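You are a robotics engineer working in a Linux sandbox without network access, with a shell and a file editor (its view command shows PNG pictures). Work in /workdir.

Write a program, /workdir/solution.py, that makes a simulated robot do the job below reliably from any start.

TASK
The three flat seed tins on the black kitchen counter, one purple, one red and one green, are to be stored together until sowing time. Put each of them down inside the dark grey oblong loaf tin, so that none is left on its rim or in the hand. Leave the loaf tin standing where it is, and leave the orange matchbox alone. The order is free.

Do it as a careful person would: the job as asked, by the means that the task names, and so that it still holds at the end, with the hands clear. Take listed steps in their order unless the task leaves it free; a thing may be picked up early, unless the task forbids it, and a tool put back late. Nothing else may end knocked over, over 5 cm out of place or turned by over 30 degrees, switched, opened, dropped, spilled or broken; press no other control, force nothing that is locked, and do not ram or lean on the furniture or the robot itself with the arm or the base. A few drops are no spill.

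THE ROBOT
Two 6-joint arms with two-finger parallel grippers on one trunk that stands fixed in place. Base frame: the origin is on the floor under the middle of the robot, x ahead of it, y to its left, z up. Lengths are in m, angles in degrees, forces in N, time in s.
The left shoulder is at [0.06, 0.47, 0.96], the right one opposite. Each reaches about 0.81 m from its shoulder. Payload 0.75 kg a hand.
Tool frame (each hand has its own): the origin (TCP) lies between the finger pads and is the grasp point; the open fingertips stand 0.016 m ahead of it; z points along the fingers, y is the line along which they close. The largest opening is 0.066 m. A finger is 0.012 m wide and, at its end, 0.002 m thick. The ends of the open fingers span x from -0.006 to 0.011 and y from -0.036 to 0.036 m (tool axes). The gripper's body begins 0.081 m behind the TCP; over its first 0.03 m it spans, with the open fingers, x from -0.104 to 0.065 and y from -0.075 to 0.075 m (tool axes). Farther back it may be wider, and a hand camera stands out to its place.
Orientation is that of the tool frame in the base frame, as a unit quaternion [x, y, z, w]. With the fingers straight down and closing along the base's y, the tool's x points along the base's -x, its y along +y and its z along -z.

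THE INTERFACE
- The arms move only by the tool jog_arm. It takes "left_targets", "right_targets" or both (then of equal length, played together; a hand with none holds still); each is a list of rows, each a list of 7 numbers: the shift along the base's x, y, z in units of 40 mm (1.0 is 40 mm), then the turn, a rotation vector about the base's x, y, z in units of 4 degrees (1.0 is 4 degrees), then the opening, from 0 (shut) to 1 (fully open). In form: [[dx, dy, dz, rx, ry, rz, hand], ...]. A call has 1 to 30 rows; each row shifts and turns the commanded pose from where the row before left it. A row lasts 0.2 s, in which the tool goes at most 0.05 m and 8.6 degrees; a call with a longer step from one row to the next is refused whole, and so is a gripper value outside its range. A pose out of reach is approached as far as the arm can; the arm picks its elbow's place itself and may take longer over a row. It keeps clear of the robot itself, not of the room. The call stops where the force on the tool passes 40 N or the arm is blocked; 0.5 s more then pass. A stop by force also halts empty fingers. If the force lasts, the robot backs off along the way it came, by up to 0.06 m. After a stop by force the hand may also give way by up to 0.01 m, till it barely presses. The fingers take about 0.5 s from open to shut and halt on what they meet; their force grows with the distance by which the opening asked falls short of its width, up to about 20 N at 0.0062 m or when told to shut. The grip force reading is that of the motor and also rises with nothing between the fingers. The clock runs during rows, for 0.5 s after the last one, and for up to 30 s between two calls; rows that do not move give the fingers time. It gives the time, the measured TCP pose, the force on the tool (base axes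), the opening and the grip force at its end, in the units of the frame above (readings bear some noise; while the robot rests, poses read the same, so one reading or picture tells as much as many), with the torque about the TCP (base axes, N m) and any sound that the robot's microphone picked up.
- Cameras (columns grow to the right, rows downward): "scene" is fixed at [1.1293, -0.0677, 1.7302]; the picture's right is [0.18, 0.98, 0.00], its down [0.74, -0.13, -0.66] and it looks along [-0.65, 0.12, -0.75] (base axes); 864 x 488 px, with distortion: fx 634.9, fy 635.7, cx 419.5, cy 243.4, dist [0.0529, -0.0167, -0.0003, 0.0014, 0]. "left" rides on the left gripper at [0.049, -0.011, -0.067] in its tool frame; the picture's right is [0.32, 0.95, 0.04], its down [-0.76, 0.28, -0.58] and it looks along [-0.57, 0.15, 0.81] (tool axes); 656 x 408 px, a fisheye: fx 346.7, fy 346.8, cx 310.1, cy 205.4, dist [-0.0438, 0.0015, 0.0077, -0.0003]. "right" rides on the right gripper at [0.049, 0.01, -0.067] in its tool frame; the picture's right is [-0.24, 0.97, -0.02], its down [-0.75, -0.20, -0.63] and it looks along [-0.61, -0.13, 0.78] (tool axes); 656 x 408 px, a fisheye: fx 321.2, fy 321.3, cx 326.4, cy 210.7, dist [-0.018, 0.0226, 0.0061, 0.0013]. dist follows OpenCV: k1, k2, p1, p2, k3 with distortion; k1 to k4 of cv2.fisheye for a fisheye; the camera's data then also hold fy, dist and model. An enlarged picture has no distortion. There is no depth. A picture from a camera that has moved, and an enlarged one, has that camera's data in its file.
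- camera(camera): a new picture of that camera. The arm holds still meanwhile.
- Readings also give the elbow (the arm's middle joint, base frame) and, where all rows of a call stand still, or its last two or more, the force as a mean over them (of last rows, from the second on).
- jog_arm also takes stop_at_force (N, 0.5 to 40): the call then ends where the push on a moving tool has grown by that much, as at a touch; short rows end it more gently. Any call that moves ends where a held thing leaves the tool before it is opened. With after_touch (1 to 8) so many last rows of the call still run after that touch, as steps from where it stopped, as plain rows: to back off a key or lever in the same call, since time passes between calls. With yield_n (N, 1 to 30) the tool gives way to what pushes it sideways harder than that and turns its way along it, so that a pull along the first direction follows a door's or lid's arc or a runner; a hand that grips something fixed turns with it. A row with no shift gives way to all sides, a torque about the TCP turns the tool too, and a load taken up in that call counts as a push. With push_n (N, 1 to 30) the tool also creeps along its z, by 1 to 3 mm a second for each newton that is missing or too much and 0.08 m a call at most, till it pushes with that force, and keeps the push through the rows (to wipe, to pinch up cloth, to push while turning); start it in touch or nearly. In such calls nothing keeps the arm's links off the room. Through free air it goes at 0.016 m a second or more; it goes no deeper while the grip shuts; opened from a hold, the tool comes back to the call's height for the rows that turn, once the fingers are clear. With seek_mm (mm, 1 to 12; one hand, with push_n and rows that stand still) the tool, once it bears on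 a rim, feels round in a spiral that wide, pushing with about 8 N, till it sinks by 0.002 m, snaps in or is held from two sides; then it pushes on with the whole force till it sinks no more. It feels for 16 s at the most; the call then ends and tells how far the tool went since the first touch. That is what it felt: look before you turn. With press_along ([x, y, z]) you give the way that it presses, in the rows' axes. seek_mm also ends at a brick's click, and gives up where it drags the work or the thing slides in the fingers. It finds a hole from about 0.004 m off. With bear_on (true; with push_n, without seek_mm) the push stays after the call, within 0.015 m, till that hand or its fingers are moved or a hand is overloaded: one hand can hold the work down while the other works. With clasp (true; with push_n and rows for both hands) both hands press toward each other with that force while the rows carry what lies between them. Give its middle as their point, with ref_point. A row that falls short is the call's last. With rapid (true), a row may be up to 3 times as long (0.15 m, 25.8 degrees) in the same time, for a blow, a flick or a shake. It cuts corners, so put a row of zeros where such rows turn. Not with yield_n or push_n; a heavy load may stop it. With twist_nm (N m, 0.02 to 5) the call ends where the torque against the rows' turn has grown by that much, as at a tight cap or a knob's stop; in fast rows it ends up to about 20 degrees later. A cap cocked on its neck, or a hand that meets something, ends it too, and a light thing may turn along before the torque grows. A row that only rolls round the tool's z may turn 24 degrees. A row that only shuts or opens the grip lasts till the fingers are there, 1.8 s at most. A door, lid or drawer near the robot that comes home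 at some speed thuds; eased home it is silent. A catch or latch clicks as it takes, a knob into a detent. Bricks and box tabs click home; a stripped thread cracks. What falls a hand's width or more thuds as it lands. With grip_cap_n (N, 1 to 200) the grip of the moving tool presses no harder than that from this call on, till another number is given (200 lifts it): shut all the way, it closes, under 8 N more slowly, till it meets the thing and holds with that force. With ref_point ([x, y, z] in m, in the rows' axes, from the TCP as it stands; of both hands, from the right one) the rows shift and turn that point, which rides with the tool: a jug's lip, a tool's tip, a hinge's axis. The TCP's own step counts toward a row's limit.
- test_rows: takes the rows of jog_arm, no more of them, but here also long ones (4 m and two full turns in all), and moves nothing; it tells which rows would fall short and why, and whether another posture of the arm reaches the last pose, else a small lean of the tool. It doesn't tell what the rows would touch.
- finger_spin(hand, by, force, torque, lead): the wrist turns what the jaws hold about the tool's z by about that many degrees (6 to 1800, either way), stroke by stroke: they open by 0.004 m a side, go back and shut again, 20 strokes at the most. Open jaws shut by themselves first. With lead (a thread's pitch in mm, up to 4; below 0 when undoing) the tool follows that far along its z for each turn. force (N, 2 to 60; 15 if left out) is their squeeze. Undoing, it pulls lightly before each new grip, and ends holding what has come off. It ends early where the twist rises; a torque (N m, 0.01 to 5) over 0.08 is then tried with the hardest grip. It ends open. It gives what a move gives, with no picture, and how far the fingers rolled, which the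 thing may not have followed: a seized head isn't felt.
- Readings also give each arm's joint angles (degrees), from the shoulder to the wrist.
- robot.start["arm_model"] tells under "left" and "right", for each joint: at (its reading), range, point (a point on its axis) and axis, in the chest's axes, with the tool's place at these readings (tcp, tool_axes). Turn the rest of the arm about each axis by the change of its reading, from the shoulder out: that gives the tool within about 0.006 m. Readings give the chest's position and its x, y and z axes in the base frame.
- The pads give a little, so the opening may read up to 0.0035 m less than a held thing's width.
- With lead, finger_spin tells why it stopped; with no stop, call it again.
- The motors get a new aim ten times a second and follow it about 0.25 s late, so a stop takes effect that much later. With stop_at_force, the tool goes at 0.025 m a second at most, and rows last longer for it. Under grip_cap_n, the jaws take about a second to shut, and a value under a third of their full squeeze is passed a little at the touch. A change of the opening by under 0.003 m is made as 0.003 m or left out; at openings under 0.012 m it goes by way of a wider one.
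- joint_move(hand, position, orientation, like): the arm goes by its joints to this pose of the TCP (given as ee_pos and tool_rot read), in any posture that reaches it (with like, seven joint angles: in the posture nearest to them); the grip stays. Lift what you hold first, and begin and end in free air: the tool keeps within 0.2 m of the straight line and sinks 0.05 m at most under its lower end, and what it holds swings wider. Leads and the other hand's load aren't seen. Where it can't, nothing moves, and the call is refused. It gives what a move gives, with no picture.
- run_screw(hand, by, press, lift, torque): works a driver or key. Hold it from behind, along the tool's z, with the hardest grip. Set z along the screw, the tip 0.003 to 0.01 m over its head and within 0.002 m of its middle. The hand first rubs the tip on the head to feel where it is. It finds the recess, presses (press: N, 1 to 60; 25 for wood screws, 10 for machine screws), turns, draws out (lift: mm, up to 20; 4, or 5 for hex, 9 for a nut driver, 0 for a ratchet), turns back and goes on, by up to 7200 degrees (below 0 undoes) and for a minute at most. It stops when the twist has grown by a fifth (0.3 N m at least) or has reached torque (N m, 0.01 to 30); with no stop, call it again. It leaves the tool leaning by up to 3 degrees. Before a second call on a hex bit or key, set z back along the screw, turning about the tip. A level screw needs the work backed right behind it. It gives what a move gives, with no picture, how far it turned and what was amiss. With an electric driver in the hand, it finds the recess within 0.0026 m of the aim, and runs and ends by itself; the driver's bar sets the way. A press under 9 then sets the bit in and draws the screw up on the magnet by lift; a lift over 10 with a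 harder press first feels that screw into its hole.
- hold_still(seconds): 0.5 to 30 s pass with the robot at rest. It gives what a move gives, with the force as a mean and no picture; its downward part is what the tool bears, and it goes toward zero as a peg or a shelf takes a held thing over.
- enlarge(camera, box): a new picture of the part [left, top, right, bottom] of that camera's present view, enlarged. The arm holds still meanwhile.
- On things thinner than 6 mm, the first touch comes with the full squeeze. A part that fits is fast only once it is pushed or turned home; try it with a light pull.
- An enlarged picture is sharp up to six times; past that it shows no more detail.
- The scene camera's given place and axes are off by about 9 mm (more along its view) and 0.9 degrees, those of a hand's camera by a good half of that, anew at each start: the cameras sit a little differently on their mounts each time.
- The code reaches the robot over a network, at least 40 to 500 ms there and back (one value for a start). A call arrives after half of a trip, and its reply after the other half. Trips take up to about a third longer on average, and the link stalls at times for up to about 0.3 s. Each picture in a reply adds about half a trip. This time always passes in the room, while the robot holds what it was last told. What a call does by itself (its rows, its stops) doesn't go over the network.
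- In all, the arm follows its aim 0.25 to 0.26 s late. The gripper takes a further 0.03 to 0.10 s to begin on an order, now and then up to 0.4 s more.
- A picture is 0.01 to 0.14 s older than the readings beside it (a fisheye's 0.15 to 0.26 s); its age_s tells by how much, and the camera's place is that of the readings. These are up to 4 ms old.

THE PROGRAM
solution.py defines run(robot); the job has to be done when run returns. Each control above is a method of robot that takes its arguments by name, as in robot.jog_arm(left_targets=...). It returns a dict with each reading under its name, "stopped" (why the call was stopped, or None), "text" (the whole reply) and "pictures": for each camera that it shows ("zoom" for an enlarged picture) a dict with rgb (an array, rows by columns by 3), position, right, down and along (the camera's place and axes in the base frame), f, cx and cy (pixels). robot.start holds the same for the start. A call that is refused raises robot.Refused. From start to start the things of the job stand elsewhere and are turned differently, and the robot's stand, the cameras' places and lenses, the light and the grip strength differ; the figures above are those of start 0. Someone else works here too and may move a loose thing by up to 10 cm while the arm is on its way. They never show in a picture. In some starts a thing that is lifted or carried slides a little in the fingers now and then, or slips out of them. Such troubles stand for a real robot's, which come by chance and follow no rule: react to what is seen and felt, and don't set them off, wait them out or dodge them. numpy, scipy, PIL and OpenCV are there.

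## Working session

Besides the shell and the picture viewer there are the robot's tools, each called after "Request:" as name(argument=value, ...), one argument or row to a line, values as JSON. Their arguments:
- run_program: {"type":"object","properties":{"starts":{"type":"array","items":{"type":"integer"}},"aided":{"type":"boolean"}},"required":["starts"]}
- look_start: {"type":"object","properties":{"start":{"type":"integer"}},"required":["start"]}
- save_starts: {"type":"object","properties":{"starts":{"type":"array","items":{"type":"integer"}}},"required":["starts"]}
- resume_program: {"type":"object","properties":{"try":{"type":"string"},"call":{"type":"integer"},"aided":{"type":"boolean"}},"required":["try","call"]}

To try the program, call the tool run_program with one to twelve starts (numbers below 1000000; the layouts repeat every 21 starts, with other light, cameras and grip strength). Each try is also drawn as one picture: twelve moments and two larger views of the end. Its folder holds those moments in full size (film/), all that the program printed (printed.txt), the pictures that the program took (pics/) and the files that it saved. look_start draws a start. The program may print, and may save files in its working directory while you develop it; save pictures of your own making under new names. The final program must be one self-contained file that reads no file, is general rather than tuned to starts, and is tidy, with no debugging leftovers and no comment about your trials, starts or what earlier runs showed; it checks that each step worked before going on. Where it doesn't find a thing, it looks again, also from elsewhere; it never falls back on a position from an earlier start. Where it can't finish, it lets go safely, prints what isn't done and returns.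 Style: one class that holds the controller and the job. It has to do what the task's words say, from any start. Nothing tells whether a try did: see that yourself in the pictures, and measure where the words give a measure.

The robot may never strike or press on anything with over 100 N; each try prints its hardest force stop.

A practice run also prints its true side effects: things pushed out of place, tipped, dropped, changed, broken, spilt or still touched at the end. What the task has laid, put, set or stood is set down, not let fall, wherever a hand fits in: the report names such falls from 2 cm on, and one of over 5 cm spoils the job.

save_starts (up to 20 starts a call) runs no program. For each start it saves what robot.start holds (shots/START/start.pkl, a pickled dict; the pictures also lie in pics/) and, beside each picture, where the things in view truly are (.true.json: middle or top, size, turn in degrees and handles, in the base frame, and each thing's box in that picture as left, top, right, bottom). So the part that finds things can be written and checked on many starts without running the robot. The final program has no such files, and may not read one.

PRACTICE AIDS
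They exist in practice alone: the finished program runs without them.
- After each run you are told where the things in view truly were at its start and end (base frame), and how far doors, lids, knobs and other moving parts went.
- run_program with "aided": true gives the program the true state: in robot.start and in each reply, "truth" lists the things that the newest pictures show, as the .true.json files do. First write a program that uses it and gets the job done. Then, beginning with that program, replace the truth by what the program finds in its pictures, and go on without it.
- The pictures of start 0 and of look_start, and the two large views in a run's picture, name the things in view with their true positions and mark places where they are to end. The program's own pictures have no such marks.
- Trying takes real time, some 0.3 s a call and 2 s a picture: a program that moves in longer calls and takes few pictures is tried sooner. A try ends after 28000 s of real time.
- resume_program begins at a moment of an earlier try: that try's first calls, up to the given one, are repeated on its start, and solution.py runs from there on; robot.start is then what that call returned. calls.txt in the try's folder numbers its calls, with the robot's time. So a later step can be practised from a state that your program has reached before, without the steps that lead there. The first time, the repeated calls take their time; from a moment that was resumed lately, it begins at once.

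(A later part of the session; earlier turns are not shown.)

View /workdir/pics/a.png

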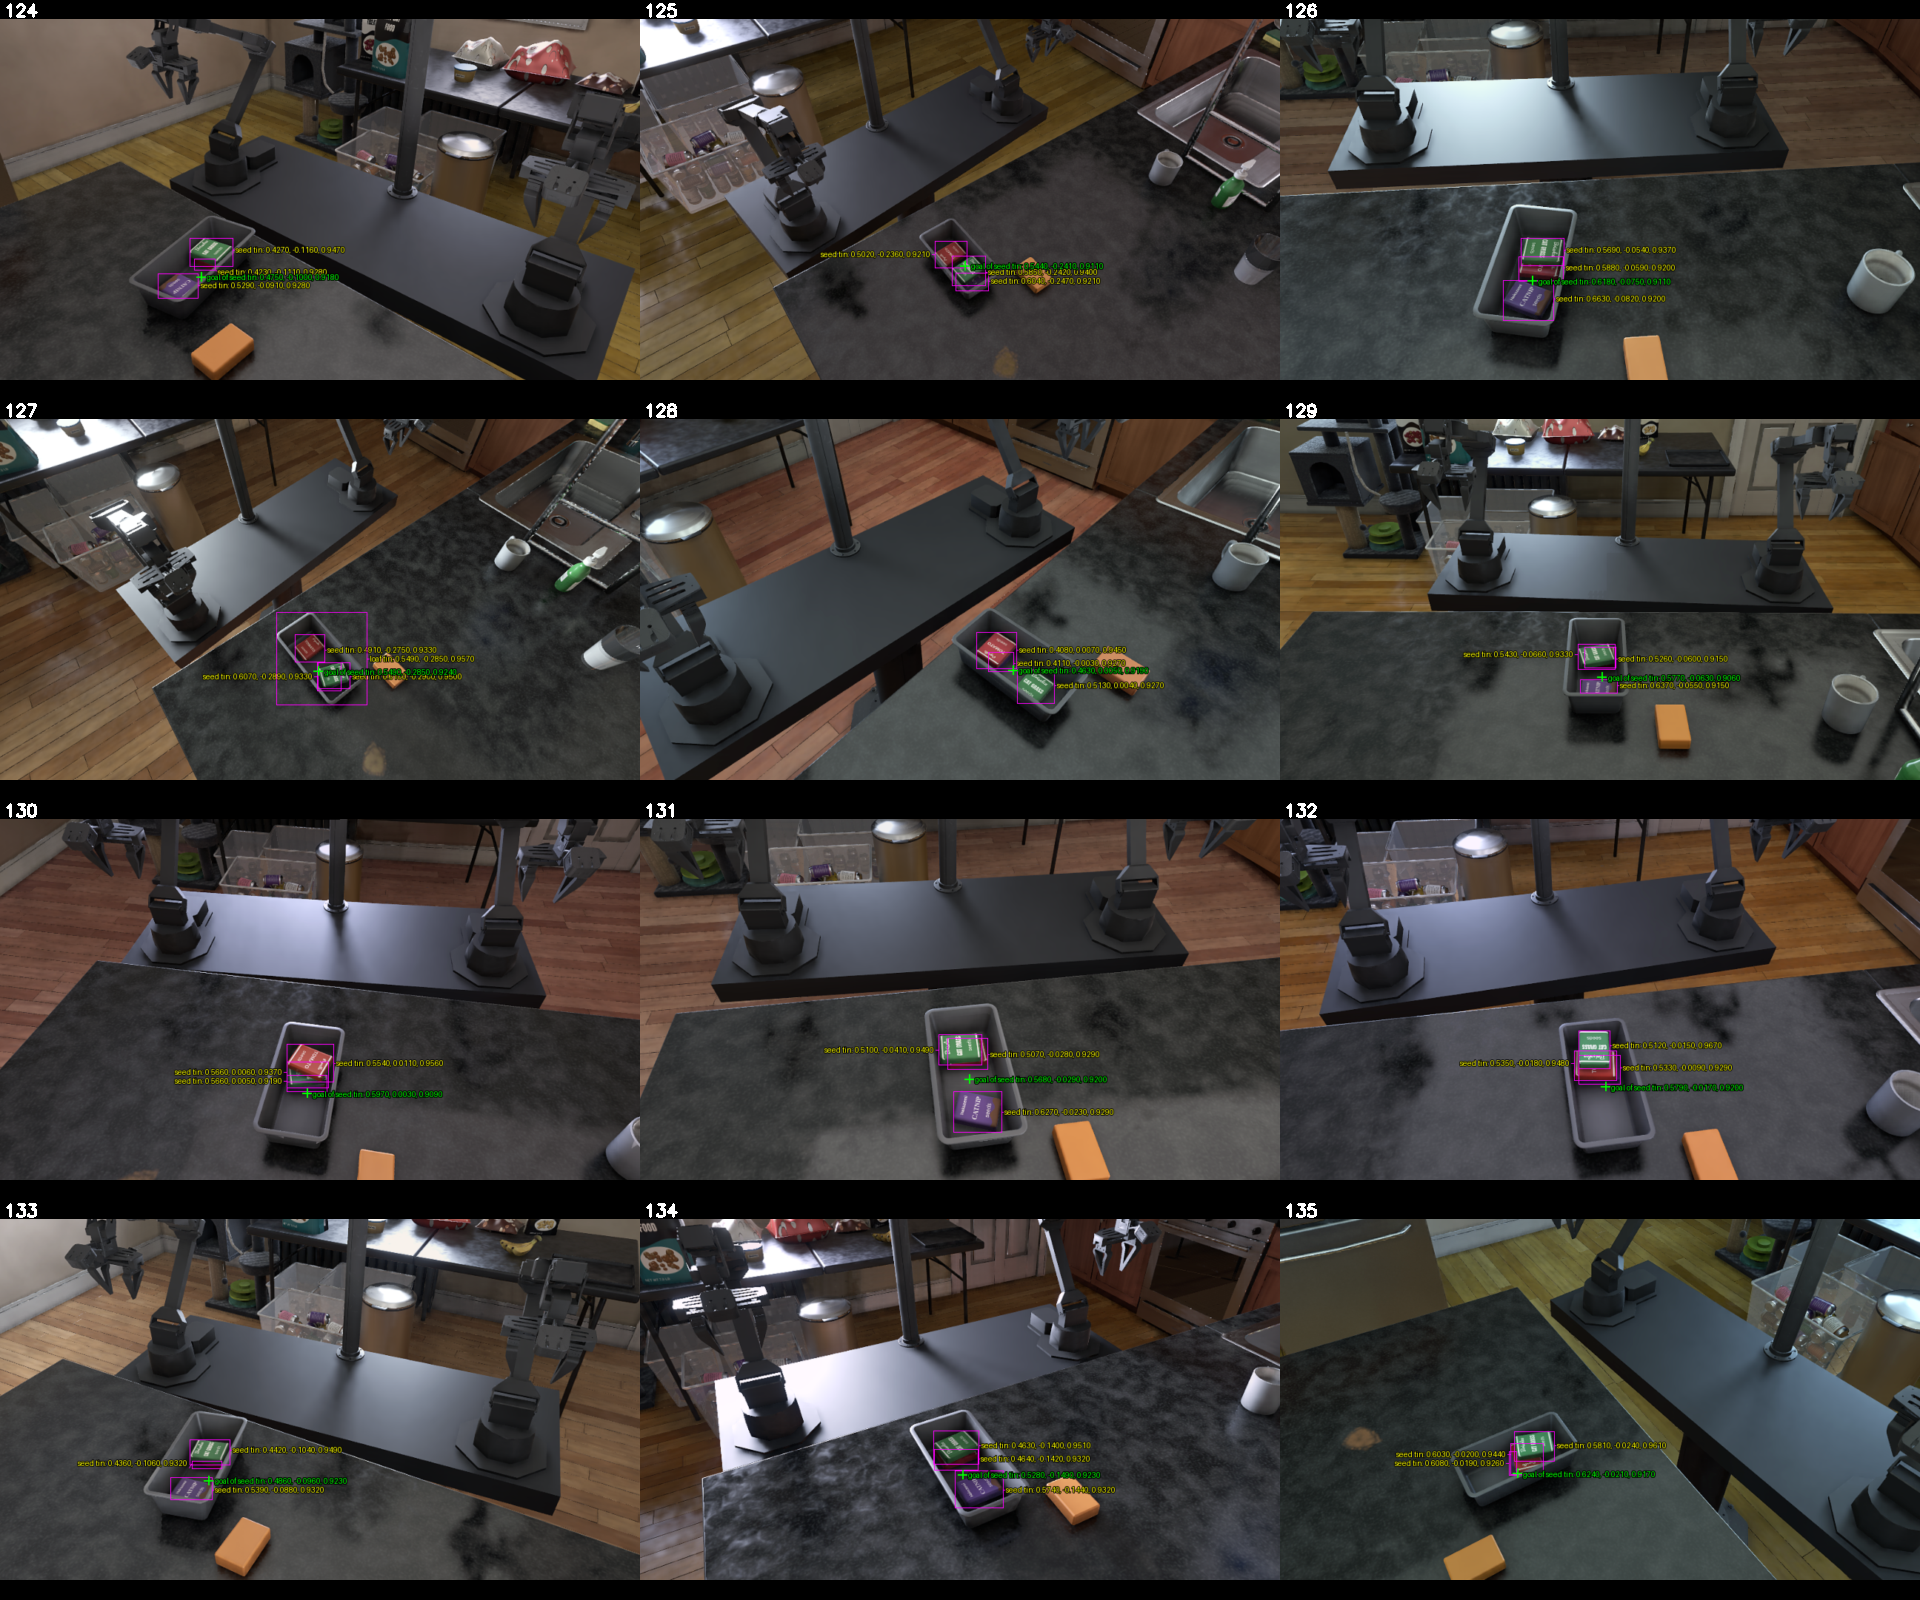

